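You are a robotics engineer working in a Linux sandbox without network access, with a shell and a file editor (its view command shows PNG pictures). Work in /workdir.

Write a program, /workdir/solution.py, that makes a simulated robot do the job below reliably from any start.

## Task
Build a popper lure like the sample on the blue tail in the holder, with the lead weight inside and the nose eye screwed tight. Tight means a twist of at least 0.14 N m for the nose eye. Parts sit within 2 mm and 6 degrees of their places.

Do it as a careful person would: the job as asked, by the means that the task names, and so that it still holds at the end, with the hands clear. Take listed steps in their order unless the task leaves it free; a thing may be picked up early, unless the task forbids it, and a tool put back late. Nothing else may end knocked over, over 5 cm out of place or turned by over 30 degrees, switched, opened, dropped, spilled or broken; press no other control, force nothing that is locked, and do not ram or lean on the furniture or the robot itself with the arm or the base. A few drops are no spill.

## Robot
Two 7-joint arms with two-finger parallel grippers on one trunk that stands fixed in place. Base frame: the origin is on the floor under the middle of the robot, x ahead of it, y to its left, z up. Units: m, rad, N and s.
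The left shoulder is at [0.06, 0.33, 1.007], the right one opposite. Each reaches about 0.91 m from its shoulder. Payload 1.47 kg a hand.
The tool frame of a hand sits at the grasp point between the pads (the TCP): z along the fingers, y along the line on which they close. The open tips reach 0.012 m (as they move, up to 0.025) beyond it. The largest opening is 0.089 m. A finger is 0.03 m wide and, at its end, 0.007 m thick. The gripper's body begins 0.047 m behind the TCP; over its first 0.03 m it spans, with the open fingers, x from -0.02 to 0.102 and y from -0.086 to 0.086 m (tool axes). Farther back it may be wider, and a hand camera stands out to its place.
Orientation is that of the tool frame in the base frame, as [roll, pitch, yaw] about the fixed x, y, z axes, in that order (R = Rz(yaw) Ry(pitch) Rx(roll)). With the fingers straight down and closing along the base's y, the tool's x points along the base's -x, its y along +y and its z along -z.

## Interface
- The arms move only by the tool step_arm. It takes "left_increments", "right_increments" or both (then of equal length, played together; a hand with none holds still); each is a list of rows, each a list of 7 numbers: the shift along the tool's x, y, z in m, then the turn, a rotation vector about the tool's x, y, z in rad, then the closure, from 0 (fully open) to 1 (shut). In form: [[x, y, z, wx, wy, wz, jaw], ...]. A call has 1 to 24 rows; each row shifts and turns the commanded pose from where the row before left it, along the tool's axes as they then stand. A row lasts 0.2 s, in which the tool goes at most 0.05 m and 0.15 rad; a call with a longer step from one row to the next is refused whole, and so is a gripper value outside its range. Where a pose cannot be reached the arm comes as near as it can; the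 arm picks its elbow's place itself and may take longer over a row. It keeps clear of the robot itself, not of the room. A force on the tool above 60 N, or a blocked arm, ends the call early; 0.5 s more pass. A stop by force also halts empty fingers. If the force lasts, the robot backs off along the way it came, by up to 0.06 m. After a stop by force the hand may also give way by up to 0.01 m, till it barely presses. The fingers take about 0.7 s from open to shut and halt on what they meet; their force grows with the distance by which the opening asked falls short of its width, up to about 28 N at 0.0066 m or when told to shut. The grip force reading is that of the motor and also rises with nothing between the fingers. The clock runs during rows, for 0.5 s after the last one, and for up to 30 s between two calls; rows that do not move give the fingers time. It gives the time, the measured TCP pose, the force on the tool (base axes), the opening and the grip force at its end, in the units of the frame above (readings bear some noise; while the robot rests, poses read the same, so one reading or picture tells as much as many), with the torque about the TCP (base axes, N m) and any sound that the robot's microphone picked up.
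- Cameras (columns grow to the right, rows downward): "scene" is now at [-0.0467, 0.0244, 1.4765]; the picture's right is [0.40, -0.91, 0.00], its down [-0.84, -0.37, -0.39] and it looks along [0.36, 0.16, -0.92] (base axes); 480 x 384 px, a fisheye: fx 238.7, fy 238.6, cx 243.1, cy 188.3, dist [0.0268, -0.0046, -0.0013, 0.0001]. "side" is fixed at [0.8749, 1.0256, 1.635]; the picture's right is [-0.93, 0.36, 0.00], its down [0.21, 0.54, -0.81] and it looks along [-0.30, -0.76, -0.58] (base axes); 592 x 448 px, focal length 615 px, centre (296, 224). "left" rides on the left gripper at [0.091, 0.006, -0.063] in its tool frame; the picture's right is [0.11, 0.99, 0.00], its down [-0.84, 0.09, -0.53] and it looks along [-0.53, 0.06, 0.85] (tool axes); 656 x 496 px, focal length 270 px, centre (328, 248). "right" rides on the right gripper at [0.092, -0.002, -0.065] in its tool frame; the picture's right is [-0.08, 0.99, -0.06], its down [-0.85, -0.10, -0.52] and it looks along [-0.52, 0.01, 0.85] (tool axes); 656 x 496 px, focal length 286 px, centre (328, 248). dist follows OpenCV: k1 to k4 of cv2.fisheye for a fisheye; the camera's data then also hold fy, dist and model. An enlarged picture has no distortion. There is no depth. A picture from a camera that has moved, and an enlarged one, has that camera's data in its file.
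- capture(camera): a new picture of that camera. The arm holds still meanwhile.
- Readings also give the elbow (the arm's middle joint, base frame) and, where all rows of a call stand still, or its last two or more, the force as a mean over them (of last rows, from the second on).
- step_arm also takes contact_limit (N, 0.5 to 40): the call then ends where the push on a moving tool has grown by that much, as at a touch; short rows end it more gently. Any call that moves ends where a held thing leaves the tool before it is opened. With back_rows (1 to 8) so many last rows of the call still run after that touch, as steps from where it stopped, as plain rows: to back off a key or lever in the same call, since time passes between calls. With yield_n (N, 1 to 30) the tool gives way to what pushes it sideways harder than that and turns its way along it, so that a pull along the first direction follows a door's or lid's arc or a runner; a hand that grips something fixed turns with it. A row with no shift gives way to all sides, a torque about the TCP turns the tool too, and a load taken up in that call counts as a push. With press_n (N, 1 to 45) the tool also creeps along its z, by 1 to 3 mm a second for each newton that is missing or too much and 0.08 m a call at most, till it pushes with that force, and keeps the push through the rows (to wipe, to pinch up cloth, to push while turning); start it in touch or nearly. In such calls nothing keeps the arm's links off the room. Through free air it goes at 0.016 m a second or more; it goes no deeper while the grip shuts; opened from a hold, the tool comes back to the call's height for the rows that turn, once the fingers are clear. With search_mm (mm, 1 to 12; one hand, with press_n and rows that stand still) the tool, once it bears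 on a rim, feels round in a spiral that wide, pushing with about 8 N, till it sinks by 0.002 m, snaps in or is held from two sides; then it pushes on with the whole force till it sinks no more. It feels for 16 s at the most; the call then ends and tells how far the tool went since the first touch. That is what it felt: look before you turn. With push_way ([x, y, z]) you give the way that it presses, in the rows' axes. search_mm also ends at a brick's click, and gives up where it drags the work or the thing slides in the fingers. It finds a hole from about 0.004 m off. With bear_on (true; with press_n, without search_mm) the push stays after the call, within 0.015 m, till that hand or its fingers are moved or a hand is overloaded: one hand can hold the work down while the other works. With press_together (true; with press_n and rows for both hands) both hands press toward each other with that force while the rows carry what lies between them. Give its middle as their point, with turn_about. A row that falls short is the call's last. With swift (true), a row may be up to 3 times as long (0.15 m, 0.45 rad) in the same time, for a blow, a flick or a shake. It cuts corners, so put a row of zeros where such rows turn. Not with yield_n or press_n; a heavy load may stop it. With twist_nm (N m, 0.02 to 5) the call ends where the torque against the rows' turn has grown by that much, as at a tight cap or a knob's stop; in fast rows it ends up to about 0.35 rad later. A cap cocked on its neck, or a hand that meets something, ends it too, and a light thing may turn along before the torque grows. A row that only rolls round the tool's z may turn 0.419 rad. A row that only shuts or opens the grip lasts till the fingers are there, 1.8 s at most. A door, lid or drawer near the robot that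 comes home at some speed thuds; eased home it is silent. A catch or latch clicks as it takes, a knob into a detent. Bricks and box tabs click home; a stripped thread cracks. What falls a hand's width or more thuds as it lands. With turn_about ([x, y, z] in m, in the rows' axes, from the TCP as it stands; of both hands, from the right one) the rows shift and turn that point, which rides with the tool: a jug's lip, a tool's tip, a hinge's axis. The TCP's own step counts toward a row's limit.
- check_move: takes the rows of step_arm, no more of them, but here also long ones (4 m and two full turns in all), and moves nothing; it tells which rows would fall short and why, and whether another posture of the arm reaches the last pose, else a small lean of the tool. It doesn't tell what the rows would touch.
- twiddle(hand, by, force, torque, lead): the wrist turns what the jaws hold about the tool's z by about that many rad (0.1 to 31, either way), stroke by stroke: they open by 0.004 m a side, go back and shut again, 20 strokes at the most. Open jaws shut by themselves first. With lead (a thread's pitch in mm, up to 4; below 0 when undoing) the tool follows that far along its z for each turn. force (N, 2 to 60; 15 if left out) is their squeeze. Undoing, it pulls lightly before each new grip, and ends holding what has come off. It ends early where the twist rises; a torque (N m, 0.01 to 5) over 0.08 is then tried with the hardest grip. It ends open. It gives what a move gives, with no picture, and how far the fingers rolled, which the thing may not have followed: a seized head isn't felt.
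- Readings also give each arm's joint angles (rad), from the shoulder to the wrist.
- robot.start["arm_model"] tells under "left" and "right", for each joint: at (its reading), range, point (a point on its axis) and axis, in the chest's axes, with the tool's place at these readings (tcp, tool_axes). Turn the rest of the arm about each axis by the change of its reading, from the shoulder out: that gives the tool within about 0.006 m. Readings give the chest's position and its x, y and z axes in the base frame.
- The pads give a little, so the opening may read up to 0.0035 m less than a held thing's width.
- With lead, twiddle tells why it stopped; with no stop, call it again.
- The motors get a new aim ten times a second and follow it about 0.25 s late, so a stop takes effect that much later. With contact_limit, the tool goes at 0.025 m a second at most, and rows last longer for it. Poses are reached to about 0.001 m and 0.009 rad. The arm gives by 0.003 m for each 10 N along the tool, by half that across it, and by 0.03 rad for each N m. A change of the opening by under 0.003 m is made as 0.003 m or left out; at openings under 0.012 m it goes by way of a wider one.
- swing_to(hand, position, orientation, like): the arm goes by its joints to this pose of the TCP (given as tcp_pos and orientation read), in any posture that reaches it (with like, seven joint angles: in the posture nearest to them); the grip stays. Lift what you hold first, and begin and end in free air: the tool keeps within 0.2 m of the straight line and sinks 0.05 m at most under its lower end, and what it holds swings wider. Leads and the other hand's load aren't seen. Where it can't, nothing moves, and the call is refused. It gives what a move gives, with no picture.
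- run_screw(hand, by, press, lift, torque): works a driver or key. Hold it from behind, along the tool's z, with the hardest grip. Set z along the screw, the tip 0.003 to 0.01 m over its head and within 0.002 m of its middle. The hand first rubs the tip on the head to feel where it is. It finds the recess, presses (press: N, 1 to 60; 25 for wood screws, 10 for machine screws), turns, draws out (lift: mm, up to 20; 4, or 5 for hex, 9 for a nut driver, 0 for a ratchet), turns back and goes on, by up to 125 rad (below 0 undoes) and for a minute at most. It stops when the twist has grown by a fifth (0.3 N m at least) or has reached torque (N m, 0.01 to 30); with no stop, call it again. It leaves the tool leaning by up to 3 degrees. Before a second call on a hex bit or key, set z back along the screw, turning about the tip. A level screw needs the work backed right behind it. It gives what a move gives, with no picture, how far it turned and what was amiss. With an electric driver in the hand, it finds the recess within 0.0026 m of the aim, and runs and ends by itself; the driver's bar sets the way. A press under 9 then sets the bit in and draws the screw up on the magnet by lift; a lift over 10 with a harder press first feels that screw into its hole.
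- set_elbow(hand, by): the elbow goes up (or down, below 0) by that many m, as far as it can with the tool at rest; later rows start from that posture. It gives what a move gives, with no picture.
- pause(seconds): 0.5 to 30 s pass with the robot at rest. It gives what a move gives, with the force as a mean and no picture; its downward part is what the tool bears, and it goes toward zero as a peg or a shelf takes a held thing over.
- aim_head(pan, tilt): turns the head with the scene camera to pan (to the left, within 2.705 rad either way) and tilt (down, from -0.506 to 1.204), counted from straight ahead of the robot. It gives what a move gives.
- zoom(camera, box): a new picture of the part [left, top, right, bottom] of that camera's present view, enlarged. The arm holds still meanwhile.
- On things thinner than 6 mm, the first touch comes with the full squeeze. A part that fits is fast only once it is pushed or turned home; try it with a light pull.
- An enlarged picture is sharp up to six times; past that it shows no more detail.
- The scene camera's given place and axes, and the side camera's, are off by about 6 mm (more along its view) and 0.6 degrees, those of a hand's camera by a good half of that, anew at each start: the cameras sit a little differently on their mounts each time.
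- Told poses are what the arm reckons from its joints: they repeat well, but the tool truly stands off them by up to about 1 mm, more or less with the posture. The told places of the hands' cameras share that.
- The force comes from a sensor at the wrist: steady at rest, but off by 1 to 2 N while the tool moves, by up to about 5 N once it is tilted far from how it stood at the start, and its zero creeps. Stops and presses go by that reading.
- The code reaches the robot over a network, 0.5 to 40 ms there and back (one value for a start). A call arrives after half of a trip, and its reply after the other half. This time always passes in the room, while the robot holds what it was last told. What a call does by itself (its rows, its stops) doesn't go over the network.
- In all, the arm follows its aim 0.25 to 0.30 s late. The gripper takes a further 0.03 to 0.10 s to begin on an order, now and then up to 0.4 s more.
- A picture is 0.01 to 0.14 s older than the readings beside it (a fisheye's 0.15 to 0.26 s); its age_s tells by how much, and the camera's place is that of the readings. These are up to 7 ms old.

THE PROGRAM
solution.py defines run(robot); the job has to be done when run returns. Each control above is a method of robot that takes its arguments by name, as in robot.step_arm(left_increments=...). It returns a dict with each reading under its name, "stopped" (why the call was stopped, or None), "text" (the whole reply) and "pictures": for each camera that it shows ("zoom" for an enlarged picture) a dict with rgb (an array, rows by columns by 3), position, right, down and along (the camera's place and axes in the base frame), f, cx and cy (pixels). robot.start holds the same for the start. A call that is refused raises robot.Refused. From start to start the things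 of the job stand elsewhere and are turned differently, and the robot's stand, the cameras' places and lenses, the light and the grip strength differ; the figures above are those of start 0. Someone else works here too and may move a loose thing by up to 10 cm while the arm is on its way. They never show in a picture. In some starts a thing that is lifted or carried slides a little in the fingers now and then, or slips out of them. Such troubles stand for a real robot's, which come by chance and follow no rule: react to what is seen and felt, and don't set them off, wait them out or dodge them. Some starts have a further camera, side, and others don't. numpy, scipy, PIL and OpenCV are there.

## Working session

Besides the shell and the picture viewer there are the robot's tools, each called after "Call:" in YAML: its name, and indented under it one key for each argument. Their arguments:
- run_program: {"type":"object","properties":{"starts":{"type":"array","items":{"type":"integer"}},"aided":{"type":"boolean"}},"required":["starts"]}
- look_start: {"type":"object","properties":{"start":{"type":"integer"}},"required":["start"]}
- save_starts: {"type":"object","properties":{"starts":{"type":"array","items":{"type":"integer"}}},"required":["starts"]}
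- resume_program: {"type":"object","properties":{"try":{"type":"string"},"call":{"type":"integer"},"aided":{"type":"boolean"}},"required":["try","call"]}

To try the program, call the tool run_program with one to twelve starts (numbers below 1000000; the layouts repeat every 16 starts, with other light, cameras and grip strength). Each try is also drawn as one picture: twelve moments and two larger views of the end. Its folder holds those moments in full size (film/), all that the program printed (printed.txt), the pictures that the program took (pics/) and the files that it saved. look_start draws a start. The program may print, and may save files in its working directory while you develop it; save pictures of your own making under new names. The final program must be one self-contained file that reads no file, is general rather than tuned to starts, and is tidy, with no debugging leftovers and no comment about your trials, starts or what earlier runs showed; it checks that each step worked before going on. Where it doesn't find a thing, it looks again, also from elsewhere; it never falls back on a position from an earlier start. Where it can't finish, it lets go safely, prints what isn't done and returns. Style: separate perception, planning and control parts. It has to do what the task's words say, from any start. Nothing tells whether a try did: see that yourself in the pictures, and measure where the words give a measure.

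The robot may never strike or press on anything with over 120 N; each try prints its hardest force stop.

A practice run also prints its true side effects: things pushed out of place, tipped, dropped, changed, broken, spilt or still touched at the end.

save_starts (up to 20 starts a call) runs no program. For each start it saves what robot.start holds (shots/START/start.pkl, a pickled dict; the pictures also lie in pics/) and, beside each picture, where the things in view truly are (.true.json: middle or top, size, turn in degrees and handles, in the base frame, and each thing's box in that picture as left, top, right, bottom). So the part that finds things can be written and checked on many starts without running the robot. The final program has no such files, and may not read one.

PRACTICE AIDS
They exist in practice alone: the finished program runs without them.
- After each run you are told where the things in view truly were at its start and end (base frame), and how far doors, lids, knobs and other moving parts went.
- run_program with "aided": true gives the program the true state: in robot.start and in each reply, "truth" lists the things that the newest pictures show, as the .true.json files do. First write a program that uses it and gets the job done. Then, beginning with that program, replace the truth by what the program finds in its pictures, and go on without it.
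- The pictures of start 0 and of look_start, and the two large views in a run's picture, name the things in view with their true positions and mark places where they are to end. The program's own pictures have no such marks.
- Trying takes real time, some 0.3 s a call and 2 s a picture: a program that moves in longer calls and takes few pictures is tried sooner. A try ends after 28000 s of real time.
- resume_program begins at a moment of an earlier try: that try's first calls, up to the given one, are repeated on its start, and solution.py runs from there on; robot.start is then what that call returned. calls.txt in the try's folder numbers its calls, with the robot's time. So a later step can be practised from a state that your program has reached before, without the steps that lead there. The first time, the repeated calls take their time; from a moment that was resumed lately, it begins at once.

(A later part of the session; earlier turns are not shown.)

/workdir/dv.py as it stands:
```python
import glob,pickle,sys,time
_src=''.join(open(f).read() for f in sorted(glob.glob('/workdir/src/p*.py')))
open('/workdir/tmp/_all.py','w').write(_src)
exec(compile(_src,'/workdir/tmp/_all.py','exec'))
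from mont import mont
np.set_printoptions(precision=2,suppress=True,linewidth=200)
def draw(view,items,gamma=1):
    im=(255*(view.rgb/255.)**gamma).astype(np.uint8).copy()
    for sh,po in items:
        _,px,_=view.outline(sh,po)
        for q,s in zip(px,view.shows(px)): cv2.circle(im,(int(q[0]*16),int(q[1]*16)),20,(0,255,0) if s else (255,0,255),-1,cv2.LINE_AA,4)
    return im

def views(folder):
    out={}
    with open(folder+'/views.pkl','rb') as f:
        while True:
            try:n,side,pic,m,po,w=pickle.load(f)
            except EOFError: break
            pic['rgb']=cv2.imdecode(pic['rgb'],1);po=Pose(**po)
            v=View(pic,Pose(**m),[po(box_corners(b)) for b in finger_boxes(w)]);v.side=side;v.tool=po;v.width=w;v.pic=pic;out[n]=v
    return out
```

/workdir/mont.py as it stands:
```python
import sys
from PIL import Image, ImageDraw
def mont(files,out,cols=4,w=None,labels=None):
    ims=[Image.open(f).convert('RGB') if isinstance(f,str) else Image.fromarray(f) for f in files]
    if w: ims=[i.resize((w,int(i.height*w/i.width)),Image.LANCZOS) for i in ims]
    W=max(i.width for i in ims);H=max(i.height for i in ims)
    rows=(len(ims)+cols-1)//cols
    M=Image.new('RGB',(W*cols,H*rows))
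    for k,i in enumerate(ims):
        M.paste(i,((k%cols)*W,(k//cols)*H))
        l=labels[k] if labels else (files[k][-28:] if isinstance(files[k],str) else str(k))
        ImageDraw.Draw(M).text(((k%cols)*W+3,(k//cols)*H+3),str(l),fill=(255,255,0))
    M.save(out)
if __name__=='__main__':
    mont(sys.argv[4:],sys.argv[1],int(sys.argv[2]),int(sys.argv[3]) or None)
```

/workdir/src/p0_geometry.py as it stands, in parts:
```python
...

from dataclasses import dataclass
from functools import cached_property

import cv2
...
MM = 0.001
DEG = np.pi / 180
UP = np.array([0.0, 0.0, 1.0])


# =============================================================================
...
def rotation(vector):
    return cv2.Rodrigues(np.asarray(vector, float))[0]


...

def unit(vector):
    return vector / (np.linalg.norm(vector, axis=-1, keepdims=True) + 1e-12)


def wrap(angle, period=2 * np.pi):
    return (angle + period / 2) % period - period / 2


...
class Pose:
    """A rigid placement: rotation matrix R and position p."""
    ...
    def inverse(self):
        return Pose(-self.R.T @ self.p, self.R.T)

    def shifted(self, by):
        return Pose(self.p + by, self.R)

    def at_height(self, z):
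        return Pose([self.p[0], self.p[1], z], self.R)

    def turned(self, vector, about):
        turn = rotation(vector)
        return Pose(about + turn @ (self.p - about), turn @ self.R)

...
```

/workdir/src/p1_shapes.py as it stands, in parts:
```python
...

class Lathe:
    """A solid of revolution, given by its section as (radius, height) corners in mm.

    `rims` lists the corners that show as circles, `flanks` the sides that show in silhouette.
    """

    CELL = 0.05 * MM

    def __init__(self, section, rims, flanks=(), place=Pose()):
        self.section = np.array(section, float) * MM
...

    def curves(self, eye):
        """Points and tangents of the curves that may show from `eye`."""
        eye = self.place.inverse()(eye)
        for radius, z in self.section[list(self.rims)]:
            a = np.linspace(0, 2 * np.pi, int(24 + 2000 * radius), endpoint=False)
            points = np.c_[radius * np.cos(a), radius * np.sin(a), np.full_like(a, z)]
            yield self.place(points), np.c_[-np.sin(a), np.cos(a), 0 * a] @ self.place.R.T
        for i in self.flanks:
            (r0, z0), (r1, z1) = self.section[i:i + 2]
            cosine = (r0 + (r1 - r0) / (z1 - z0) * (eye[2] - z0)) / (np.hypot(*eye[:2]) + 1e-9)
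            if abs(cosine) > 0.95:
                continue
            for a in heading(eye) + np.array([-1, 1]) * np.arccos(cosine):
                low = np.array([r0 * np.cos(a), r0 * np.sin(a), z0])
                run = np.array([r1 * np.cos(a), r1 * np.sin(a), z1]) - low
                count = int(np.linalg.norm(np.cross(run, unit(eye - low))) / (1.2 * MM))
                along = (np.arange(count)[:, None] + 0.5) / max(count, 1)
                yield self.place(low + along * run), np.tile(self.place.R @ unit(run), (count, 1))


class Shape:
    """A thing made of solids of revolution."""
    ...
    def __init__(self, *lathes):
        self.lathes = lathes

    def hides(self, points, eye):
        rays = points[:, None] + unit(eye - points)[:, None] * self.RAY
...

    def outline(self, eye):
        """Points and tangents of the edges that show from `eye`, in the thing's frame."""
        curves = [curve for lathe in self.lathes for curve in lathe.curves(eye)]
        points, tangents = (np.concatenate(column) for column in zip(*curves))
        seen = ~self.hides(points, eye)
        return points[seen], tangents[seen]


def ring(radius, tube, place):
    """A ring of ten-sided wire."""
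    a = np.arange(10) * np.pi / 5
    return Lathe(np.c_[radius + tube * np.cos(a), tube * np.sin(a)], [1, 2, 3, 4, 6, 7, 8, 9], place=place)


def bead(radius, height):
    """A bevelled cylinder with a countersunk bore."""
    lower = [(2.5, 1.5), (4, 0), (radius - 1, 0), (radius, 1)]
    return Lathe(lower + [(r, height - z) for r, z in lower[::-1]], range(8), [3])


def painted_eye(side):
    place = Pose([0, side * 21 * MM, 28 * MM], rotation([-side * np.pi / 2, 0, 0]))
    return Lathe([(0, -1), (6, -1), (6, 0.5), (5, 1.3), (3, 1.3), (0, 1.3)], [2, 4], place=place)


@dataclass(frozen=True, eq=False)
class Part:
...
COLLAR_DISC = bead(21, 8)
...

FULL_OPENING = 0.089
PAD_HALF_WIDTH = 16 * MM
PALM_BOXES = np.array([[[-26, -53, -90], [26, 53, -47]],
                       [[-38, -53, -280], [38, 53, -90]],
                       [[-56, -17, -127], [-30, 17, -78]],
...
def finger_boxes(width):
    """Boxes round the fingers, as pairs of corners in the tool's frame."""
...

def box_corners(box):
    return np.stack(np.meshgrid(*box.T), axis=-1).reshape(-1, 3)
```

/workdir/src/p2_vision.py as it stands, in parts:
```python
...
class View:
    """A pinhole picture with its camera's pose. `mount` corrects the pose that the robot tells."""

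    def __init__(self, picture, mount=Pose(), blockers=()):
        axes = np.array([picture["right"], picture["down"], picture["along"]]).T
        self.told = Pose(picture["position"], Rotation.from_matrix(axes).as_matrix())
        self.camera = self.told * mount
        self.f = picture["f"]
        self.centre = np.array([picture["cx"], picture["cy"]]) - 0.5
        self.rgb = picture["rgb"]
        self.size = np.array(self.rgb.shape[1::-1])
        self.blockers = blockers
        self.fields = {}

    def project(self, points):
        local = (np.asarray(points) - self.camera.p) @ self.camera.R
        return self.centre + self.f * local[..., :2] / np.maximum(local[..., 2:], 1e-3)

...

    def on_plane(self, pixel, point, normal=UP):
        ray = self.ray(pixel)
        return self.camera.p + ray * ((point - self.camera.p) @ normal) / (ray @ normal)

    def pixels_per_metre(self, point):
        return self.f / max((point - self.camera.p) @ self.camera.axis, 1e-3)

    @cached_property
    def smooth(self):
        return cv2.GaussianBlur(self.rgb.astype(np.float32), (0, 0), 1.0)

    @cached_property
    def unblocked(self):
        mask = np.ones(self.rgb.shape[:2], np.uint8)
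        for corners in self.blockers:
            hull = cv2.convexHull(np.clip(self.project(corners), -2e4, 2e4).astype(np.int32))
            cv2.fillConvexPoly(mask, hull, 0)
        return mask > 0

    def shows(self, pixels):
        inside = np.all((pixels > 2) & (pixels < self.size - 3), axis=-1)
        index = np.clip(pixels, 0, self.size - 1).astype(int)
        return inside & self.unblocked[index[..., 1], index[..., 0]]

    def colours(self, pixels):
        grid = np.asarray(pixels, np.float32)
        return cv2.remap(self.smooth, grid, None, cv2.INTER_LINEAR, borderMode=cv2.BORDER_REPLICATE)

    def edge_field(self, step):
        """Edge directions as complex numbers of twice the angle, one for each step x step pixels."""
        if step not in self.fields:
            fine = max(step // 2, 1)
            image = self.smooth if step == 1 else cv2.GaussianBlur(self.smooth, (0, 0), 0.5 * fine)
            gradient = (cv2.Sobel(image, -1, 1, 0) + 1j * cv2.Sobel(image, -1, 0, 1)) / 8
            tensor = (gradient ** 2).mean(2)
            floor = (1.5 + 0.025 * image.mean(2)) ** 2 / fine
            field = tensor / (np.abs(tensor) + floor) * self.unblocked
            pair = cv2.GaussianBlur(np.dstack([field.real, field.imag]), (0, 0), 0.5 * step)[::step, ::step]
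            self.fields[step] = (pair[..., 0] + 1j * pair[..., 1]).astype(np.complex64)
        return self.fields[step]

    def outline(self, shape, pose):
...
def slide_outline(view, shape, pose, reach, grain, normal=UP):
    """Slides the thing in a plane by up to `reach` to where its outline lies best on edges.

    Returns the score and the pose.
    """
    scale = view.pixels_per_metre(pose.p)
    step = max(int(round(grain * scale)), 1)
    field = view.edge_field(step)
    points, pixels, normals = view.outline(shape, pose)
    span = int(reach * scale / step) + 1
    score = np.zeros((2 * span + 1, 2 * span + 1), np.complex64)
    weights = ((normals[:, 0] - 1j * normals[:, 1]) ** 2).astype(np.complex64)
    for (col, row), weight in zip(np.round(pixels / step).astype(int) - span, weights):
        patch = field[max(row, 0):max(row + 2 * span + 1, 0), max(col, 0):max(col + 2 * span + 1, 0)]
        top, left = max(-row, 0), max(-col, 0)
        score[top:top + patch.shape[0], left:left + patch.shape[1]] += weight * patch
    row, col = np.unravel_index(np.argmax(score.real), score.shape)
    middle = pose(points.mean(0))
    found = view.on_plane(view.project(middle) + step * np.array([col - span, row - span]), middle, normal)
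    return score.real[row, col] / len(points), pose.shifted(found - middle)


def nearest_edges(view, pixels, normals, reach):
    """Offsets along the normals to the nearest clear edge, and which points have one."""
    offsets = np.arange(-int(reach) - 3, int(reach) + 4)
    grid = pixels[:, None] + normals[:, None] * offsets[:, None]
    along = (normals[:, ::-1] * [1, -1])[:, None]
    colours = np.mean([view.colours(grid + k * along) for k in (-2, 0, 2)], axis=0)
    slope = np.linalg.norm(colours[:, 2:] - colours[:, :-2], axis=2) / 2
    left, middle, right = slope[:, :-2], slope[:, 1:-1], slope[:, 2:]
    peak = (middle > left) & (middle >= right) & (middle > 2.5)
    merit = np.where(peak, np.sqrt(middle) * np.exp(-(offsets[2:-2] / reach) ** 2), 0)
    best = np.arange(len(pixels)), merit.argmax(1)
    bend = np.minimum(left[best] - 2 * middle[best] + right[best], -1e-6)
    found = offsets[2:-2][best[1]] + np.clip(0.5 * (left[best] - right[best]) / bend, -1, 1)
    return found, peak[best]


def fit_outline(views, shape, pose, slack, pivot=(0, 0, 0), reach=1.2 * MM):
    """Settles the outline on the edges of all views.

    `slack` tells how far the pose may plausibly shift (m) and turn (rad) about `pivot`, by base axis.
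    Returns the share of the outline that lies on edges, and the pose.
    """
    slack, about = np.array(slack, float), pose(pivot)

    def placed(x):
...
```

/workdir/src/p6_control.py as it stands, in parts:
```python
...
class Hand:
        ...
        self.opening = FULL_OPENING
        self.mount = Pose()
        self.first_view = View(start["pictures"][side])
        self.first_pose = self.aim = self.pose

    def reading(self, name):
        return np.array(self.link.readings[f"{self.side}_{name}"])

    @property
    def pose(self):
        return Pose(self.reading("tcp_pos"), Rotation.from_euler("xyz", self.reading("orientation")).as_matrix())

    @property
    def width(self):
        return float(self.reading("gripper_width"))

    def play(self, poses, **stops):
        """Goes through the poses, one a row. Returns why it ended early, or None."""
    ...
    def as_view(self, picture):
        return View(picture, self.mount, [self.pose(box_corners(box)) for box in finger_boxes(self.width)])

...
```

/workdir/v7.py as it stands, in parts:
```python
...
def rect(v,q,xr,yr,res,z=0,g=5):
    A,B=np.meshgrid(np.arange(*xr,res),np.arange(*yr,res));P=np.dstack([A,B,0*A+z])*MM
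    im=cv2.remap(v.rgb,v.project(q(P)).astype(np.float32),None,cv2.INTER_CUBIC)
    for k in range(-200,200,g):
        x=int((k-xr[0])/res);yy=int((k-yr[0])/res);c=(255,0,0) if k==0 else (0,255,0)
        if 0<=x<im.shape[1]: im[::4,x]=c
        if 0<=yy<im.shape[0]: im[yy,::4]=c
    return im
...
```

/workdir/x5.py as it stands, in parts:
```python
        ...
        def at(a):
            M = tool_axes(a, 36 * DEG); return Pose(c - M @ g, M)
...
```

View /workdir/tmp/a.png

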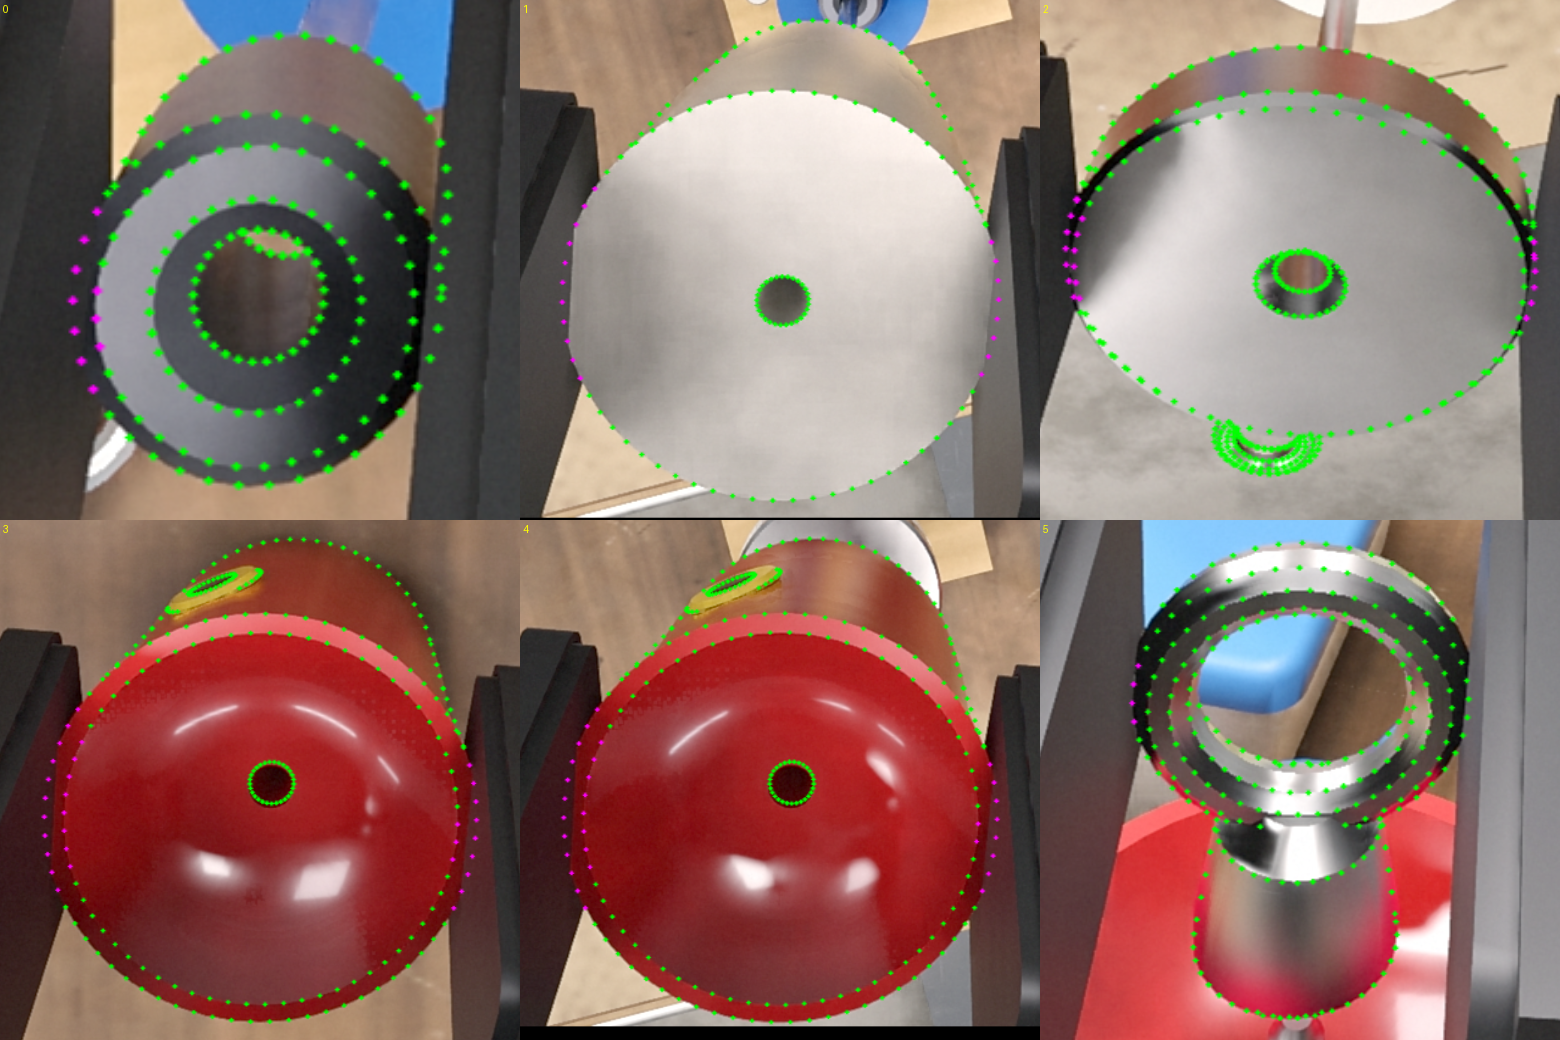

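```bash
cd /workdir && python3 - <<'E'
s=open('src/p1_shapes.py').read()
s=s.replace('''    def curves(self, eye):''','''    def cloud(self):
        """Points all over the surface."""
        for a, b in zip(self.section, np.roll(self.section, -1, 0)):
            for radius, z in np.linspace(a, b, int(np.linalg.norm(b - a) / CLOUD_STEP) + 1, endpoint=False):
                yield self.place(circle(radius, z, int(2 * np.pi * radius / CLOUD_STEP) // 4 * 4 + 4))

    def curves(self, eye):''')
s=s.replace('''            a = np.linspace(0, 2 * np.pi, int(24 + 2000 * radius), endpoint=False)
            points = np.c_[radius * np.cos(a), radius * np.sin(a), np.full_like(a, z)]
            yield self.place(points), np.c_[-np.sin(a), np.cos(a), 0 * a] @ self.place.R.T
''','''            points = circle(radius, z, int(24 + 2000 * radius))
            yield self.place(points), unit(np.cross(UP, points)) @ self.place.R.T
''')
s=s.replace('''class Lathe:
''','''CLOUD_STEP = 4 * MM


def circle(radius, z, count):
    a = np.linspace(0, 2 * np.pi, count, endpoint=False)
    return np.c_[radius * np.cos(a), radius * np.sin(a), np.full(count, z)]


def box_corners(box):
    return np.stack(np.meshgrid(*box.T), axis=-1).reshape(-1, 3)


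def box_cloud(box):
    ticks = [np.linspace(low, high, int((high - low) / (1.5 * CLOUD_STEP)) + 2) for low, high in box.T]
    points = np.stack(np.meshgrid(*ticks), axis=-1).reshape(-1, 3)
    return points[np.any((points == box[0]) | (points == box[1]), axis=1)]


class Lathe:
''')
s=s.replace('''        self.lathes = lathes
''','''        self.lathes = lathes
        self.cloud = np.concatenate([points for lathe in lathes for points in lathe.cloud()])
''')
a=s.index('@dataclass(frozen=True');b=s.index('FULL_OPENING = ')
s=s[:a]+'''def disc(radius, place=Pose()):
    return Lathe([(0, -1), (radius - 0.5, -1), (radius, 0), (0, 0)], [2], place=place)


@dataclass(frozen=True, eq=False)
class Part:
    """A loose part. Its frame has z along the wire, from the face that goes down."""

    name: str
    shape: Shape
    width: float            # between the fingers
    height: float
    seat: float             # height of its place over the top of the tail
    tilts: tuple            # of its axis, in degrees, in each way that it can rest; the usual one first
    grip: float             # height of the point that is taken between the pads
    overlap: float          # how far below that point the pads may reach
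    pad_offset: float = 0   # where that point should be across the pads
    lean: float = 25        # the best lean of the tool, in degrees
    period: float = 0       # the turn about the wire after which it looks the same; 0 if it is round

    @property
    def middle(self):
        return self.height / 2 * UP

    def resting(self, axes, spot):
        """Its pose when it lies on a spot of the table with these axes."""
        return Pose(spot - axes @ self.middle, axes).at_height(spot[2] - (self.shape.cloud @ axes[2]).min())


WIRE_LENGTH = 100 * MM
TAIL_HEIGHT = 73 * MM
SAMPLE_HEIGHT = 29.5 * MM
THREAD_START = 96 * MM
PAINTED_EYE_HEIGHT = 28 * MM
HOLDER_BOX = np.array([[-37, -25, -73], [37, 25, -37]]) * MM
SAMPLE_BOX = np.array([[-33, -30, -85], [33, 24, 132]]) * MM

HOOK_RING = ring(4.3, 1.2, Pose([25.5 * MM, 0, 4 * MM]))
BODY_BARREL = Lathe([(7.5, 0), (17.5, 0), (19.8, 22.5), (21, 45), (2.5, 45), (2.5, 10), (7.5, 10)],
                    [0, 1, 3, 4], [1, 2])
HEAD_CUP = Lathe([(2.5, 0), (21, 0), (21.5, 25), (22.5, 48), (20.5, 48), (15, 42), (9, 39), (2.5, 38)],
                 [0, 1, 3, 4, 7], [1, 2])
NOSE_NUT = Lathe([(0, 0), (2.3, 0), (6.2, 0), (7, 0.8), (5.5, 11), (2.5, 13), (0, 13)], [1, 2, 3, 4], [3])
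NOSE_RING = ring(9, 2.2, Pose([0, 0, 21.8 * MM], rotation([np.pi / 2, 0, 0])))
TAIL_CONE = Lathe([(0, -37), (12.5, -37), (17.5, 0), (8.3, 0), (7.5, -1), (7.5, -11), (0, -11)], [2, 3])

WEIGHT = Part("lead weight", Shape(bead(7, 20)), 14 * MM, 20 * MM, seat=-11 * MM, tilts=(0, 90),
              grip=16 * MM, overlap=8 * MM, pad_offset=-6 * MM, lean=38)
BODY = Part("white body", Shape(BODY_BARREL), 42 * MM, 45 * MM, seat=0, tilts=(0, 87, 180),
            grip=45 * MM, overlap=17 * MM)
COLLAR = Part("hook collar", Shape(bead(21, 8), HOOK_RING), 42 * MM, 8 * MM, seat=45 * MM, tilts=(0,),
              grip=4.5 * MM, overlap=4.5 * MM, lean=10, period=2 * np.pi)
HEAD = Part("red head", Shape(HEAD_CUP), 45 * MM, 48 * MM, seat=53 * MM, tilts=(0, 88, 180),
            grip=48 * MM, overlap=17 * MM, period=np.pi)
NOSE = Part("nose eye", Shape(NOSE_NUT, NOSE_RING), 22.4 * MM, 33 * MM, seat=91.5 * MM, tilts=(100, 0),
            grip=21.8 * MM, overlap=8 * MM, pad_offset=-8 * MM, lean=0, period=np.pi)
PARTS = (WEIGHT, BODY, COLLAR, HEAD, NOSE)
RING_THICKNESS = 4.4 * MM

TAIL = Shape(TAIL_CONE)
TAIL_RIM = Shape(disc(17.5))
TAIL_AND_SCREWS = Shape(TAIL_CONE, *[disc(3.5, Pose([x * MM, 0, -37.6 * MM])) for x in (-27, 27)])
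WIRE = Shape(Lathe([(0, -100), (2, -100), (2, -12), (2, -2), (1, 0), (0, 0)], [3, 4], [2]))
WIRE_END = Shape(disc(1))
PAINTED_HEAD = Shape(HEAD_CUP, painted_eye(1), painted_eye(-1))
SAMPLE = Shape(Lathe([(0, -55), (7, -55), (13.5, -27), (17.5, 0), (19.8, 22.5), (21, 45), (21, 53), (22.5, 101),
                      (0, 101)], [1, 3, 5, 6, 7], [1, 2, 3, 4, 6]))

'''+s[b:]
s=s[:s.rindex('def box_corners')]
s=s.replace("side * 21 * MM, 28 * MM]","side * 21 * MM, PAINTED_EYE_HEIGHT]")
s=s.replace("PAD_HALF_WIDTH = 16 * MM\n","PAD_HALF_WIDTH = 16 * MM\nPAD_CORNER = 4 * MM\n")
open('src/p1_shapes.py','w').write(s)

s=open('src/p2_vision.py').read()
a=s.index('    def edge_field');b=s.index('    def outline')
s=s[:a]+'''    def edge_field(self, step):
        """Edge directions as vectors at twice their angle, one for each step x step pixels."""
        if step not in self.fields:
            fine = max(step // 2, 1)
            image = self.smooth if step == 1 else cv2.GaussianBlur(self.smooth, (0, 0), 0.5 * fine)
            gradient = (cv2.Sobel(image, -1, 1, 0) + 1j * cv2.Sobel(image, -1, 0, 1)) / 8
            tensor = (gradient ** 2).mean(2)
            floor = (1.5 + 0.025 * image.mean(2)) ** 2 / fine
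            field = tensor / (np.abs(tensor) + floor)
            self.fields[step] = cv2.GaussianBlur(np.dstack([field.real, field.imag]), (0, 0), 0.5 * step)
        return self.fields[step][::step, ::step] * self.clear[::step, ::step, None]

'''+s[b:]
a=s.index('    @cached_property\n    def unblocked');b=s.index('    def shows')
s=s[:a]+'''    def without(self, clouds):
        """The same view, blind to the things that these points outline."""
        view = copy(self)
        view.clear = self.clear.copy()
        for cloud in clouds:
            hull = cv2.convexHull(np.clip(self.project(cloud), -2e4, 2e4).astype(np.int32))
            cv2.fillConvexPoly(view.clear, hull, 0)
        return view

'''+s[b:]
s=s.replace("inside & self.unblocked[index[..., 1], index[..., 0]]","inside & (self.clear[index[..., 1], index[..., 0]] > 0)")
s=s.replace(", mount=Pose(), blockers=()):",", mount=Pose()):").replace("        self.blockers = blockers\n","        self.smooth = cv2.GaussianBlur(self.rgb.astype(np.float32), (0, 0), 1.0)\n        self.clear = np.ones(self.rgb.shape[:2], np.uint8)\n")
a=s.index('    @cached_property\n    def smooth');b=s.index('    def without')
s=s[:a]+s[b:]
a=s.index('    field = view.edge_field(step)');b=s.index('def nearest_edges')
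s=s[:a]+'''    span = int(reach * scale / step) + 1
    points, pixels, normals = view.outline(shape, pose)
    near = np.all(np.abs(pixels - view.size / 2) < view.size / 2 + span * step, axis=1)
    if not near.any():
        return 0.0, pose
    cells = np.round(pixels[near] / step).astype(int)
    corner, size = cells.min(0), np.ptp(cells, axis=0) + 1
    x, y = normals[near].T
    template = np.zeros((size[1], size[0], 2), np.float32)
    np.add.at(template, tuple((cells - corner).T[::-1]), np.c_[x * x - y * y, 2 * x * y])
    window = cv2.warpAffine(view.edge_field(step), np.c_[np.eye(2), span - corner], tuple(size + 2 * span))
    _, score, _, best = cv2.minMaxLoc(cv2.matchTemplate(window, template, cv2.TM_CCORR))
    middle = pose(points.mean(0))
    found = view.on_plane(view.project(middle) + step * (np.array(best) - span), middle, normal)
    return score / len(points), pose.shifted(found - middle)


'''+s[b:]
a=s.index('def fit_outline')
s=s[:a]+'''def fit_outline(view, shape, pose, shift, turn=0, pivot=(0, 0, 0), reach=1.2 * MM):
    """Settles the outline on the picture's edges.

    `shift` and `turn` tell by base axis how far the pose may plausibly be off, about the thing's point `pivot`.
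    Returns the share of the outline that lies on edges, and the pose.
    """
    about = pose(pivot)
    scale = view.pixels_per_metre(about)

    def placed(x):
        return pose.turned(x[3:] * turn, about).shifted(x[:3] * shift)

    x = np.zeros(6)
    for shrink in (1, 1, 0.7, 0.5, 0.35, 0.25, 0.2, 0.2):
        points, pixels, normals = view.outline(shape, placed(x))
        seen = view.shows(pixels)
        if seen.sum() < max(12, 0.4 * len(seen)):
            return 0.0, pose
        points, pixels, normals = points[seen], pixels[seen], normals[seen]
        window = np.clip(shrink * reach * scale, 2.5, 30)
        offsets, found = nearest_edges(view, pixels, normals, window)
        moved = [view.project(placed(x + 1e-3 * e)(points)) - pixels for e in np.eye(6)]
        jacobian = np.sum(np.array(moved) * normals, axis=2).T / 1e-3
        spread = 0.3 * window
        weights = found / (1 + (offsets / spread) ** 2) ** 2 / (2 * spread) ** 2
        x += np.linalg.solve(np.eye(6) + (jacobian.T * weights) @ jacobian, jacobian.T @ (weights * offsets) - x)
    return np.mean(found & (np.abs(offsets) < 1.3)), placed(x)


'''
open('src/p2_vision.py','w').write(s)
s=open('src/p0_geometry.py').read()
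s=s.replace("from dataclasses import dataclass\nfrom functools import cached_property\n","from copy import copy\nfrom dataclasses import dataclass\nfrom itertools import islice, product\n")
s=s.replace('''    @property
    def axis(self):''','''    def spun(self, angle):
        """Turned about its own z axis."""
        return Pose(self.p, self.R @ rotation(angle * UP))

    @property
    def axis(self):''')
open('src/p0_geometry.py','w').write(s)
s=open('src/p6_control.py').read()
s=s.replace("View(picture, self.mount, [self.pose(box_corners(box)) for box in finger_boxes(self.width)])","View(picture, self.mount).without(self.pose(box_corners(box)) for box in finger_boxes(self.width))")
open('src/p6_control.py','w').write(s)
s=open('dv.py').read()
s=s.replace("View(pic,Pose(**m),[po(box_corners(b)) for b in finger_boxes(w)])","View(pic,Pose(**m)).without([po(box_corners(b)) for b in finger_boxes(w)])")
open('dv.py','w').write(s)
E
cat > src/p3_scene.py <<'E'
def best(finds):
    """The (score, pose) pair with the highest score."""
    return max(finds, key=lambda find: find[0])


def distinct(finds, count):
    """The best poses that lie apart from each other."""
    kept = []
    for _, pose in sorted(finds, key=lambda find: -find[0]):
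        if all(np.linalg.norm((pose.p - other.p)[:2]) > 30 * MM for other in kept):
            kept.append(pose)
    return kept[:count]


def cell_middles(view, height, cols, rows):
    """Where the middles of a grid over the picture lie at a height, and how far each cell reaches."""
    for cell in product(range(cols), range(rows)):
        spot = view.on_plane((np.array(cell) + 0.5) * view.size / [cols, rows], height * UP)
        yield spot, 0.55 * max(view.size / [cols, rows]) / view.pixels_per_metre(spot)


def red_and_blue(view, points):
    """The shares of the points that look red and that look blue."""
    red, green, blue = view.colours(view.project(points)[None])[0].T
    return np.mean(red > 2 * np.maximum(green, blue)), np.mean(blue > 1.12 * red + 5)


def tail_guesses(view):
    """Places where the top of the tail may be, at any height of a work bench."""
    finds = [slide_outline(view, TAIL, Pose(spot), reach, 1.2 * MM)
             for height in np.arange(0.80, 0.95, 0.015) for spot, reach in cell_middles(view, height, 3, 2)]
    return distinct([(score * (1 + red_and_blue(view, pose(TAIL.cloud))[1]), pose) for score, pose in finds], 4)


def confirm_tail(view, guess):
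    """The pose of the top of the tail, if the close view shows it there."""
    sight = unit(guess.p - view.camera.p)
    _, pose = best(slide_outline(view, TAIL, guess.shifted(depth * sight), 5 * MM, 0.5 * MM)
                   for depth in np.arange(-24, 25, 6) * MM)
    support, pose = fit_outline(view, TAIL, pose, 10 * MM)
    return pose if support > 0.7 and red_and_blue(view, pose(TAIL.cloud))[1] > 0.1 else None


def sight_wire(top_view, tip_view, tail):
    """Both ends of the wire, each as (told camera pose, place in the camera's frame), or None."""
    _, top = slide_outline(top_view, TAIL, tail, 18 * MM, 0.7 * MM)
    top_support, top = fit_outline(top_view, TAIL_RIM, top, 10 * MM, reach=1.5 * MM)
    _, tip = slide_outline(tip_view, WIRE_END, top.shifted(WIRE_LENGTH * UP), 3 * MM, 0.08 * MM)
    tip_support, tip = fit_outline(tip_view, WIRE_END, tip, 10 * MM * LEVEL, reach=0.3 * MM)
    if min(top_support, tip_support) < 0.5:
        return None
    return [(view.told, view.camera.inverse()(end.p)) for view, end in ((top_view, top), (tip_view, tip))]


def solve_mount(sightings, tail):
    """How the camera truly sits on the hand, and where the wire's tip is for that arm."""
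    def misfit(x):
        mount, errors = Pose(x[:3], rotation(x[3:6])), [x[:3] / (4 * MM), x[3:6] / 0.006]
        for sighting in sightings:
            for (told, seen), point, depth_weight in zip(sighting, (x[6:9], x[9:12]), (1 / (0.3 * MM), 0)):
                due = (told * mount).inverse()(point)
                errors += [(seen[:2] * due[2] / seen[2] - due[:2]) / (0.1 * MM),
                           [(seen[2] * (1 + x[12]) - due[2]) * depth_weight]]
        return np.concatenate(errors + [[x[12] / 0.005]])

    start = np.r_[np.zeros(6), tail.p, tail.p + WIRE_LENGTH * UP, 0]
    rough = least_squares(misfit, start, loss="soft_l1", f_scale=2, x_scale=1e-3).x
    x = least_squares(misfit, rough, loss="cauchy", f_scale=2, x_scale=1e-3).x
    return Pose(x[:3], rotation(x[3:6])), x[9:12]


def find_turn(view, shape, pose, period, reach, pivot=(0, 0, 0)):
    """Finds a thing near a place, whatever its turn about the vertical."""
    return best(slide_outline(view, shape, pose.turned(angle * UP, pose(pivot)), reach, 0.6 * MM)
                for angle in np.arange(-period / 2, period / 2 + DEG, 5 * DEG))


def holder_yaw(view, tail):
    """How clearly the holder's two screws show, and the heading of the line through them."""
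    _, pose = find_turn(view, TAIL_AND_SCREWS, tail, np.pi, 3 * MM)
    support, pose = fit_outline(view, TAIL_AND_SCREWS, pose, 2 * MM, 0.1 * UP, reach=2 * MM)
    return support, pose.yaw


def find_sample(view, tail):
    spot = tail.p + (SAMPLE_HEIGHT - TAIL_HEIGHT) * UP
    _, pose = best(slide_outline(view, SAMPLE, Pose(spot, tilted(yaw, np.pi / 2)), 0.2, 2.5 * MM)
                   for yaw in np.arange(0, 360, 4) * DEG)
    support, pose = fit_outline(view, SAMPLE, pose, 4 * MM, 0.05 * UP, reach=5 * MM)
    return pose if support > 0.7 else None


def part_guesses(views, part, tilts, table):
    """Poses in which the part may be lying on the table."""
    finds = []
    for view, tilt in product(views, tilts):
        standing = tilt % 180 == 0
        yaws = [0] if standing and part is not NOSE else range(0, 360, 15)
        grid = (4, 3) if standing and part is not NOSE else (2, 2)
        for spot, reach in cell_middles(view, table, *grid):
            shape = COLLAR_DISC if part is COLLAR else part.shape
            _, pose = best(slide_outline(view, shape, part.resting(tilted(yaw * DEG, tilt * DEG), spot), reach, MM)
                           for yaw in yaws)
            score, pose = find_turn(view, shape, pose, 10 * DEG * (len(yaws) > 1), 5 * MM, part.middle)
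            if has_colour(view, part, pose):
                finds.append((score, pose))
    return distinct(finds, 3)


def has_colour(view, part, pose):
    red, blue = red_and_blue(view, pose(part.shape.cloud))
    return red > 0.3 if part is HEAD else red < 0.3


def confirm_part(view, part, guess, reach=8 * MM, turn=20 * DEG):
    """The pose of a part that rests near the guess, or None."""
    turn *= part in (COLLAR, NOSE) or abs(guess.axis[2]) < 0.7
    _, pose = find_turn(view, part.shape, guess, turn, reach, part.middle)
    _, pose = slide_outline(view, part.shape, pose, MM, 0.3 * MM)
    support, pose = fit_outline(view, part.shape, pose, [3 * MM, 3 * MM, 0.7 * MM], 0.1 * UP * (turn > 0), part.middle)
    score, _ = slide_outline(view, part.shape, pose, 0, 0.4 * MM)
    LAST[:] = support, score, (pose.p[2] - guess.p[2]) / MM
    return pose if support > 0.45 and score > 0.25 and abs(pose.p[2] - guess.p[2]) < 4 * MM else None


LAST = []


E
python3 - <<'E'
s=open('/workdir/src/p0_geometry.py').read()
s=s.replace("UP = np.array([0.0, 0.0, 1.0])\n","UP = np.array([0.0, 0.0, 1.0])\nLEVEL = np.array([1.0, 1.0, 0.0])\n")
s=s.replace('''def unit(vector):''','''def tilted(yaw, tilt):
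    return rotation(yaw * UP) @ rotation([tilt, 0, 0])


def unit(vector):''')
open('/workdir/src/p0_geometry.py','w').write(s)
s=open('/workdir/src/p1_shapes.py').read()
s=s.replace("PAINTED_HEAD =","COLLAR_DISC = Shape(bead(21, 8))\nPAINTED_HEAD =")
open('/workdir/src/p1_shapes.py','w').write(s)
E
cat > v8.py <<'E'
from dv import *
D={s:pickle.load(open(f'runs/006_start{s}/out.pkl','rb')) for s in(0,1,5,7,11,14)}
cal=pickle.load(open('tmp/cal.pkl','rb'))
NAMES = {WEIGHT: 'lead weight', BODY: 'white lure body', COLLAR: 'silver hook collar', HEAD: 'red lure head', NOSE: 'nose eye'}
for s,(out,T) in D.items():
    mk=lambda e:View(e[2],Pose(**cal[s,e[1]][0])).without([Pose(e[3],e[4])(box_corners(b)) for b in finger_boxes(e[5])])
    tail=Pose(cal[s,'left'][1]);table=tail.p[2]-TAIL_HEIGHT
    sv=[mk(e) for e in out if e[0]=='survey'];tiles=[mk(e) for e in out if e[0]=='tile']
    t=time.time()
    print(s,'tail',[np.round([np.linalg.norm(g.p-tail.p)*1e3 for g in tail_guesses(v)]).tolist() for v in sv],'%.1fs'%(time.time()-t))
    t=time.time();ys=[holder_yaw(mk(e),tail) for e in out if e[0]=='top' and e[1]=='left']
    print('  yaw',T['blue lure tail']['yaw'],[('%.2f %.1f'%(a,wrap(b+np.pi/2,np.pi)/DEG-90)) for a,b in ys],'%.1fs'%(time.time()-t))
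    tail=tail.spun(best(ys)[1]);t=time.time()
    S=[find_sample(v,tail) for v in sv];print('  sample',[p and (p.p*1e3).round().tolist() for p in S],'%.1fs'%(time.time()-t))
    clouds=[tail(box_cloud(HOLDER_BOX)),tail(TAIL.cloud),(S[0] or S[1])(box_cloud(SAMPLE_BOX))]
    for part in(HEAD,BODY,COLLAR,WEIGHT,NOSE):
        t=time.time();vs=[v.without(clouds) for v in tiles];gs=part_guesses(vs,part,part.tilts[:1],table);dt=time.time()-t;row=''
        for g in gs:
            v=min(vs,key=lambda v:np.abs((v.project(g(part.middle))-v.size/2)/v.size).max())
            q=confirm_part(v,part,g,turn=2*np.pi if part is COLLAR else 20*DEG)
            row+=' | %4.0f %s'%(np.linalg.norm(g(part.middle)-T[NAMES[part]]['centre'])*1e3,np.array(LAST))
        for e in out:
            if e[0]==NAMES[part]: confirm_part(mk(e),part,gs[0],turn=2*np.pi if part is COLLAR else 20*DEG);row+=' c%s'%np.array(LAST)
        print('  %-11s %.1fs'%(part.name,dt),' '.join(row.split()));clouds.append(gs[0](part.shape.cloud))
E
python3 v8.py
```

```text
0 tail [[33.0, 347.0, 166.0, 313.0], [1.0, 60.0, 552.0, 468.0]] 1.3s
  yaw -89.0 ['0.84 -88.8', '0.89 -89.0', '0.93 -88.3', '0.89 -89.1', '0.91 -88.5'] 0.5s
  sample [[782.0, 158.0, 833.0], [781.0, 158.0, 832.0]] 1.1s
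  red head    1.2s | 1 [ 0.91 0.86 -0.15] c[ 0.94 0.81 -0.12] c[0.9 0.8 0.14]
  white body  0.7s | 1 [0.9 0.87 0.14] | 127 [ 0.27 0.35 -0.04] | 290 [ 0.35 0.32 -0.07] c[0.98 0.91 0.43] c[0.98 0.9 0.5 ]
  hook collar 0.7s | 5 [ 0.69 0.75 -0.13] | 512 [ 0.19 0.05 -0.01] | 785 [0.26 0.21 0. ] c[0.52 0.67 0.49] c[0.58 0.65 0.45]
  lead weight 0.6s | 1 [ 0.72 0.83 -0.06] | 104 [ 0.45 0.51 -0.01] | 113 [ 0.53 0.37 -0. ] c[ 0.81 0.63 -0.1 ] c[ 0.82 0.64 -0.27]
  nose eye    4.9s | 1 [ 0.65 0.56 -0.08] | 12 [0.52 0.54 0.03] | 346 [ 0.09 0.02 -0.01] c[ 0.8 0.54 -0.7 ] c[ 0.83 0.51 -0.75]
1 tail [[24.0, 45.0, 122.0, 249.0], [7.0, 140.0, 435.0, 490.0]] 1.3s
  yaw -89.0 ['0.80 -88.7', '0.94 -89.1', '0.94 -88.5', '0.88 -89.1', '0.96 -88.6'] 0.6s
  sample [[792.0, 62.0, 823.0], [793.0, 60.0, 823.0]] 1.2s
  red head    1.1s | 1 [ 0.92 0.8 -0.3 ] c[0.93 0.7 0.52] c[0.89 0.71 0.1 ]
  white body  0.7s | 1 [1. 0.82 0.19] | 87 [0.38 0.32 0.02] | 269 [0.4 0.23 0. ] c[1. 0.87 0.59] c[0.98 0.87 0.66]
  hook collar 0.7s | 5 [ 0.57 0.71 -0.14] | 106 [0.32 0.2 0. ] | 399 [ 0.28 0.19 -0.05] c[0.47 0.61 0.18] c[0.54 0.54 0.02]
  lead weight 0.6s | 1 [ 0.73 0.88 -0.06] | 267 [0.42 0.41 0.01] | 187 [0.2 0.11 0. ] c[0.8 0.59 0.01] c[ 0.86 0.63 -0.05]
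  nose eye    5.1s | 0 [ 0.62 0.61 -0.15] | 152 [ 0.18 0.09 -0.02] | 495 [ 0.27 0.32 -0. ] c[ 0.82 0.54 -0.48] c[ 0.82 0.53 -0.42]
5 tail [[3.0, 151.0, 225.0, 267.0], [57.0, 32.0, 106.0, 532.0]] 1.3s
  yaw -83.0 ['0.86 -83.7', '0.86 -83.9', '0.94 -83.2', '0.88 -83.9', '0.91 -83.2'] 0.6s
  sample [[722.0, 122.0, 819.0], [721.0, 122.0, 821.0]] 1.1s
  red head    1.1s | 2 [ 0.94 0.88 -0.02] c[ 0.95 0.79 -0.48] c[ 0.88 0.76 -0.15]
  white body  0.7s | 2 [0.93 0.97 0.4 ] | 158 [0.4 0.44 0.04] | 437 [0.41 0.26 0.02] c[1. 0.92 0.25] c[0.99 0.91 0.18]
  hook collar 0.7s | 5 [0.62 0.81 0. ] | 733 [0.27 0.27 0.02] | 226 [ 0.32 0.22 -0. ] c[0.43 0.66 0.68] c[0.61 0.66 0.22]
  lead weight 0.6s | 2 [ 0.78 0.86 -0.11] | 158 [0.49 0.42 0.01] | 268 [ 0.48 0.35 -0.01] c[ 0.78 0.55 -0.24] c[ 0.79 0.61 -0.29]
  nose eye    4.8s | 2 [ 0.58 0.61 -0.04] | 208 [ 0.18 0.17 -0.03] | 280 [ 0.19 0.07 -0.01] c[0.8 0.58 0.14] c[ 0.85 0.52 -0.24]
7 tail [[6.0, 147.0, 261.0, 100.0], [8.0, 90.0, 438.0, 486.0]] 1.3s
  yaw -89.0 ['0.86 -89.1', '0.90 -89.3', '0.92 -88.5', '0.89 -89.2', '0.89 -88.7'] 0.5s
  sample [[740.0, 95.0, 821.0], [739.0, 95.0, 823.0]] 1.0s
  red head    1.1s | 0 [ 0.89 0.85 -0.15] c[ 0.92 0.79 -0.38] c[ 0.89 0.78 -0.39]
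  white body  0.7s | 1 [1. 0.93 0.36] | 236 [0.44 0.47 0.02] | 208 [ 0.23 0.22 -0.02] c[0.97 0.91 1.23] c[0.98 0.93 1.41]
  hook collar 0.7s | 5 [ 0.68 0.81 -0.03] | 289 [ 0.29 0.25 -0.02] | 284 [ 0.27 0.25 -0.02] c[0.45 0.66 0.53] c[0.47 0.59 0.17]
  lead weight 0.6s | 0 [ 0.66 0.87 -0.01] | 47 [0.39 0.33 0.01] | 183 [ 0.55 0.41 -0.01] c[ 0.69 0.57 -0.36] c[ 0.72 0.6 -0.3 ]
  nose eye    4.8s | 1 [0.66 0.63 0.01] | 8 [ 0.42 0.42 -0.04] | 219 [0.15 0.02 0. ] c[ 0.62 0.44 -0.56] c[ 0.69 0.47 -0.44]
11 tail [[24.0, 47.0, 139.0, 290.0], [7.0, 181.0, 433.0, 61.0]] 1.3s
  yaw -93.0 ['0.89 -93.6', '0.94 -93.9', '0.93 -93.2', '0.93 -93.9', '0.94 -93.3'] 0.6s
  sample [[822.0, 60.0, 822.0], [820.0, 61.0, 820.0]] 1.0s
  red head    1.1s | 2 [ 0.96 0.86 -0.81] c[ 0.89 0.74 -1.75] c[ 0.88 0.74 -1.41]
  white body  0.7s | 1 [0.99 0.95 0.16] | 255 [0.29 0.38 0.03] | 278 [ 0.25 0.23 -0.05] c[ 1. 0.93 -0.75] c[ 0.97 0.88 -1.01]
  hook collar 0.7s | 5 [0.74 0.8 0.05] | 67 [0.33 0.18 0.02] | 524 [ 0.29 0.2 -0.02] c[0.6 0.61 0.41] c[0.61 0.64 0.24]
  lead weight 0.6s | 2 [ 0.83 0.89 -0.14] | 79 [ 0.46 0.31 -0.02] | 147 [0.33 0.42 0.02] c[ 0.86 0.6 -0.05] c[ 0.85 0.63 -0.09]
  nose eye    5.0s | 2 [0.7 0.63 0.01] | 137 [ 0.41 0.37 -0.03] | 85 [0.33 0.31 0.01] c[ 0.79 0.47 -0.69] c[ 0.75 0.5 -0.87]
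14 tail [[13.0, 121.0, 239.0, 71.0], [13.0, 74.0, 448.0, 491.0]] 1.3s
  yaw -93.0 ['0.84 -93.1', '0.89 -92.0', '0.93 -92.7', '0.92 -93.4', '0.75 -41.3'] 0.6s
  sample [[748.0, 99.0, 827.0], [747.0, 100.0, 827.0]] 1.1s
  red head    1.2s | 1 [ 0.96 0.75 -0.09] | 33 [0.24 0.09 0.06] c[ 0.97 0.78 -0.09] c[ 0.87 0.72 -0.04]
  white body  0.7s | 1 [0.99 0.94 0.12] | 127 [ 0.24 0.06 -0.02] | 68 [ 0.44 0.28 -0.03] c[0.99 0.92 0.16] c[0.98 0.89 0.36]
  hook collar 0.7s | 4 [ 0.64 0.76 -0.21] | 102 [ 0.33 0.25 -0.01] | 295 [0.34 0.21 0.01] c[0.53 0.61 0.69] c[0.6 0.66 0.63]
  lead weight 0.6s | 1 [ 0.67 0.82 -0.08] | 181 [0.48 0.48 0.03] | 79 [0.25 0.03 0. ] c[ 0.83 0.6 -0.21] c[ 0.94 0.63 -0.23]
  nose eye    5.3s | 10 [0.6 0.59 0.02] | 1 [ 0.73 0.61 -0.15] | 122 [0.38 0.34 0. ] c[ 0.39 0.39 -0.04] c[0.35 0.31 0.01]
```

```bash
cd /workdir && cat > v9.py <<'E'
from dv import *
D={s:pickle.load(open(f'runs/006_start{s}/out.pkl','rb')) for s in(0,1,5,7,11,14)}
cal=pickle.load(open('tmp/cal.pkl','rb'))
L=[];H=[]
for s,(out,T) in D.items():
    for e in out:
        if e[0] in('silver hook collar','red lure head'):
            v=View(e[2],Pose(**cal[s,e[1]][0]));t=T[e[0]];P=Pose([*t['centre'][:2],cal[s,e[1]][1][2]-.073]).spun(t['yaw']*DEG)
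            if e[0][0]=='s': q=confirm_part(v,COLLAR,P*Pose([-.005,0,0]));L.append((v,q,t['yaw']))
            else: H.append((v,confirm_part(v,HEAD,P),t['yaw']))
def ev(x,R,r):
    sh=Shape(bead(21,8),ring(R,r,Pose([x*MM,0,.004])));o=[]
    for v,q,y in L:
        su,p=fit_outline(v,sh,q,.001,.05*UP,reach=.0006);o.append((su,slide_outline(v,sh,p,0,.0002)[0],wrap(p.yaw-y*DEG)/DEG))
    o=np.array(o);return o[:,:2].mean(0).round(3).tolist(),o[:,2].std().round(2)
for p in[(25.5,4.3,1.2),(25,4.3,1.2),(25,4.5,1.2),(25,4.5,1.4),(25.5,4.5,1.2),(25,4.5,1.3),(25,4.7,1.3),(24.5,5,1.2),(25,4.5,1.1)]:print(p,*ev(*p))
exec(open('v7.py').read().split('SC=')[0].split("rb'))\n")[-1])
mont([rect(*L[i][:2],(15,35),(-10,10),.05,4,1) for i in(0,4,7,9)],'tmp/a.png',4)
pickle.dump([(v.__dict__|{'told':0,'camera':v.camera.__dict__,'fields':{}},q.__dict__,y) for v,q,y in H],open('tmp/heads.pkl','wb'))
E
python3 v9.py
```

```text
Traceback (most recent call last):
  File "/workdir/v9.py", line 16, in <module>
    for p in[(25.5,4.3,1.2),(25,4.3,1.2),(25,4.5,1.2),(25,4.5,1.4),(25.5,4.5,1.2),(25,4.5,1.3),(25,4.7,1.3),(24.5,5,1.2),(25,4.5,1.1)]:print(p,*ev(*p))
                                                                                                                                                ~~^^^^
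  File "/workdir/v9.py", line 14, in ev
    su,p=fit_outline(v,sh,q,.001,.05*UP,reach=.0006);o.append((su,slide_outline(v,sh,p,0,.0002)[0],wrap(p.yaw-y*DEG)/DEG))
         ~~~~~~~~~~~^^^^^^^^^^^^^^^^^^^^^^^^^^^^^^^^
  File "/workdir/tmp/_all.py", line 413, in fit_outline
    about = pose(pivot)
TypeError: 'NoneType' object is not callable
```

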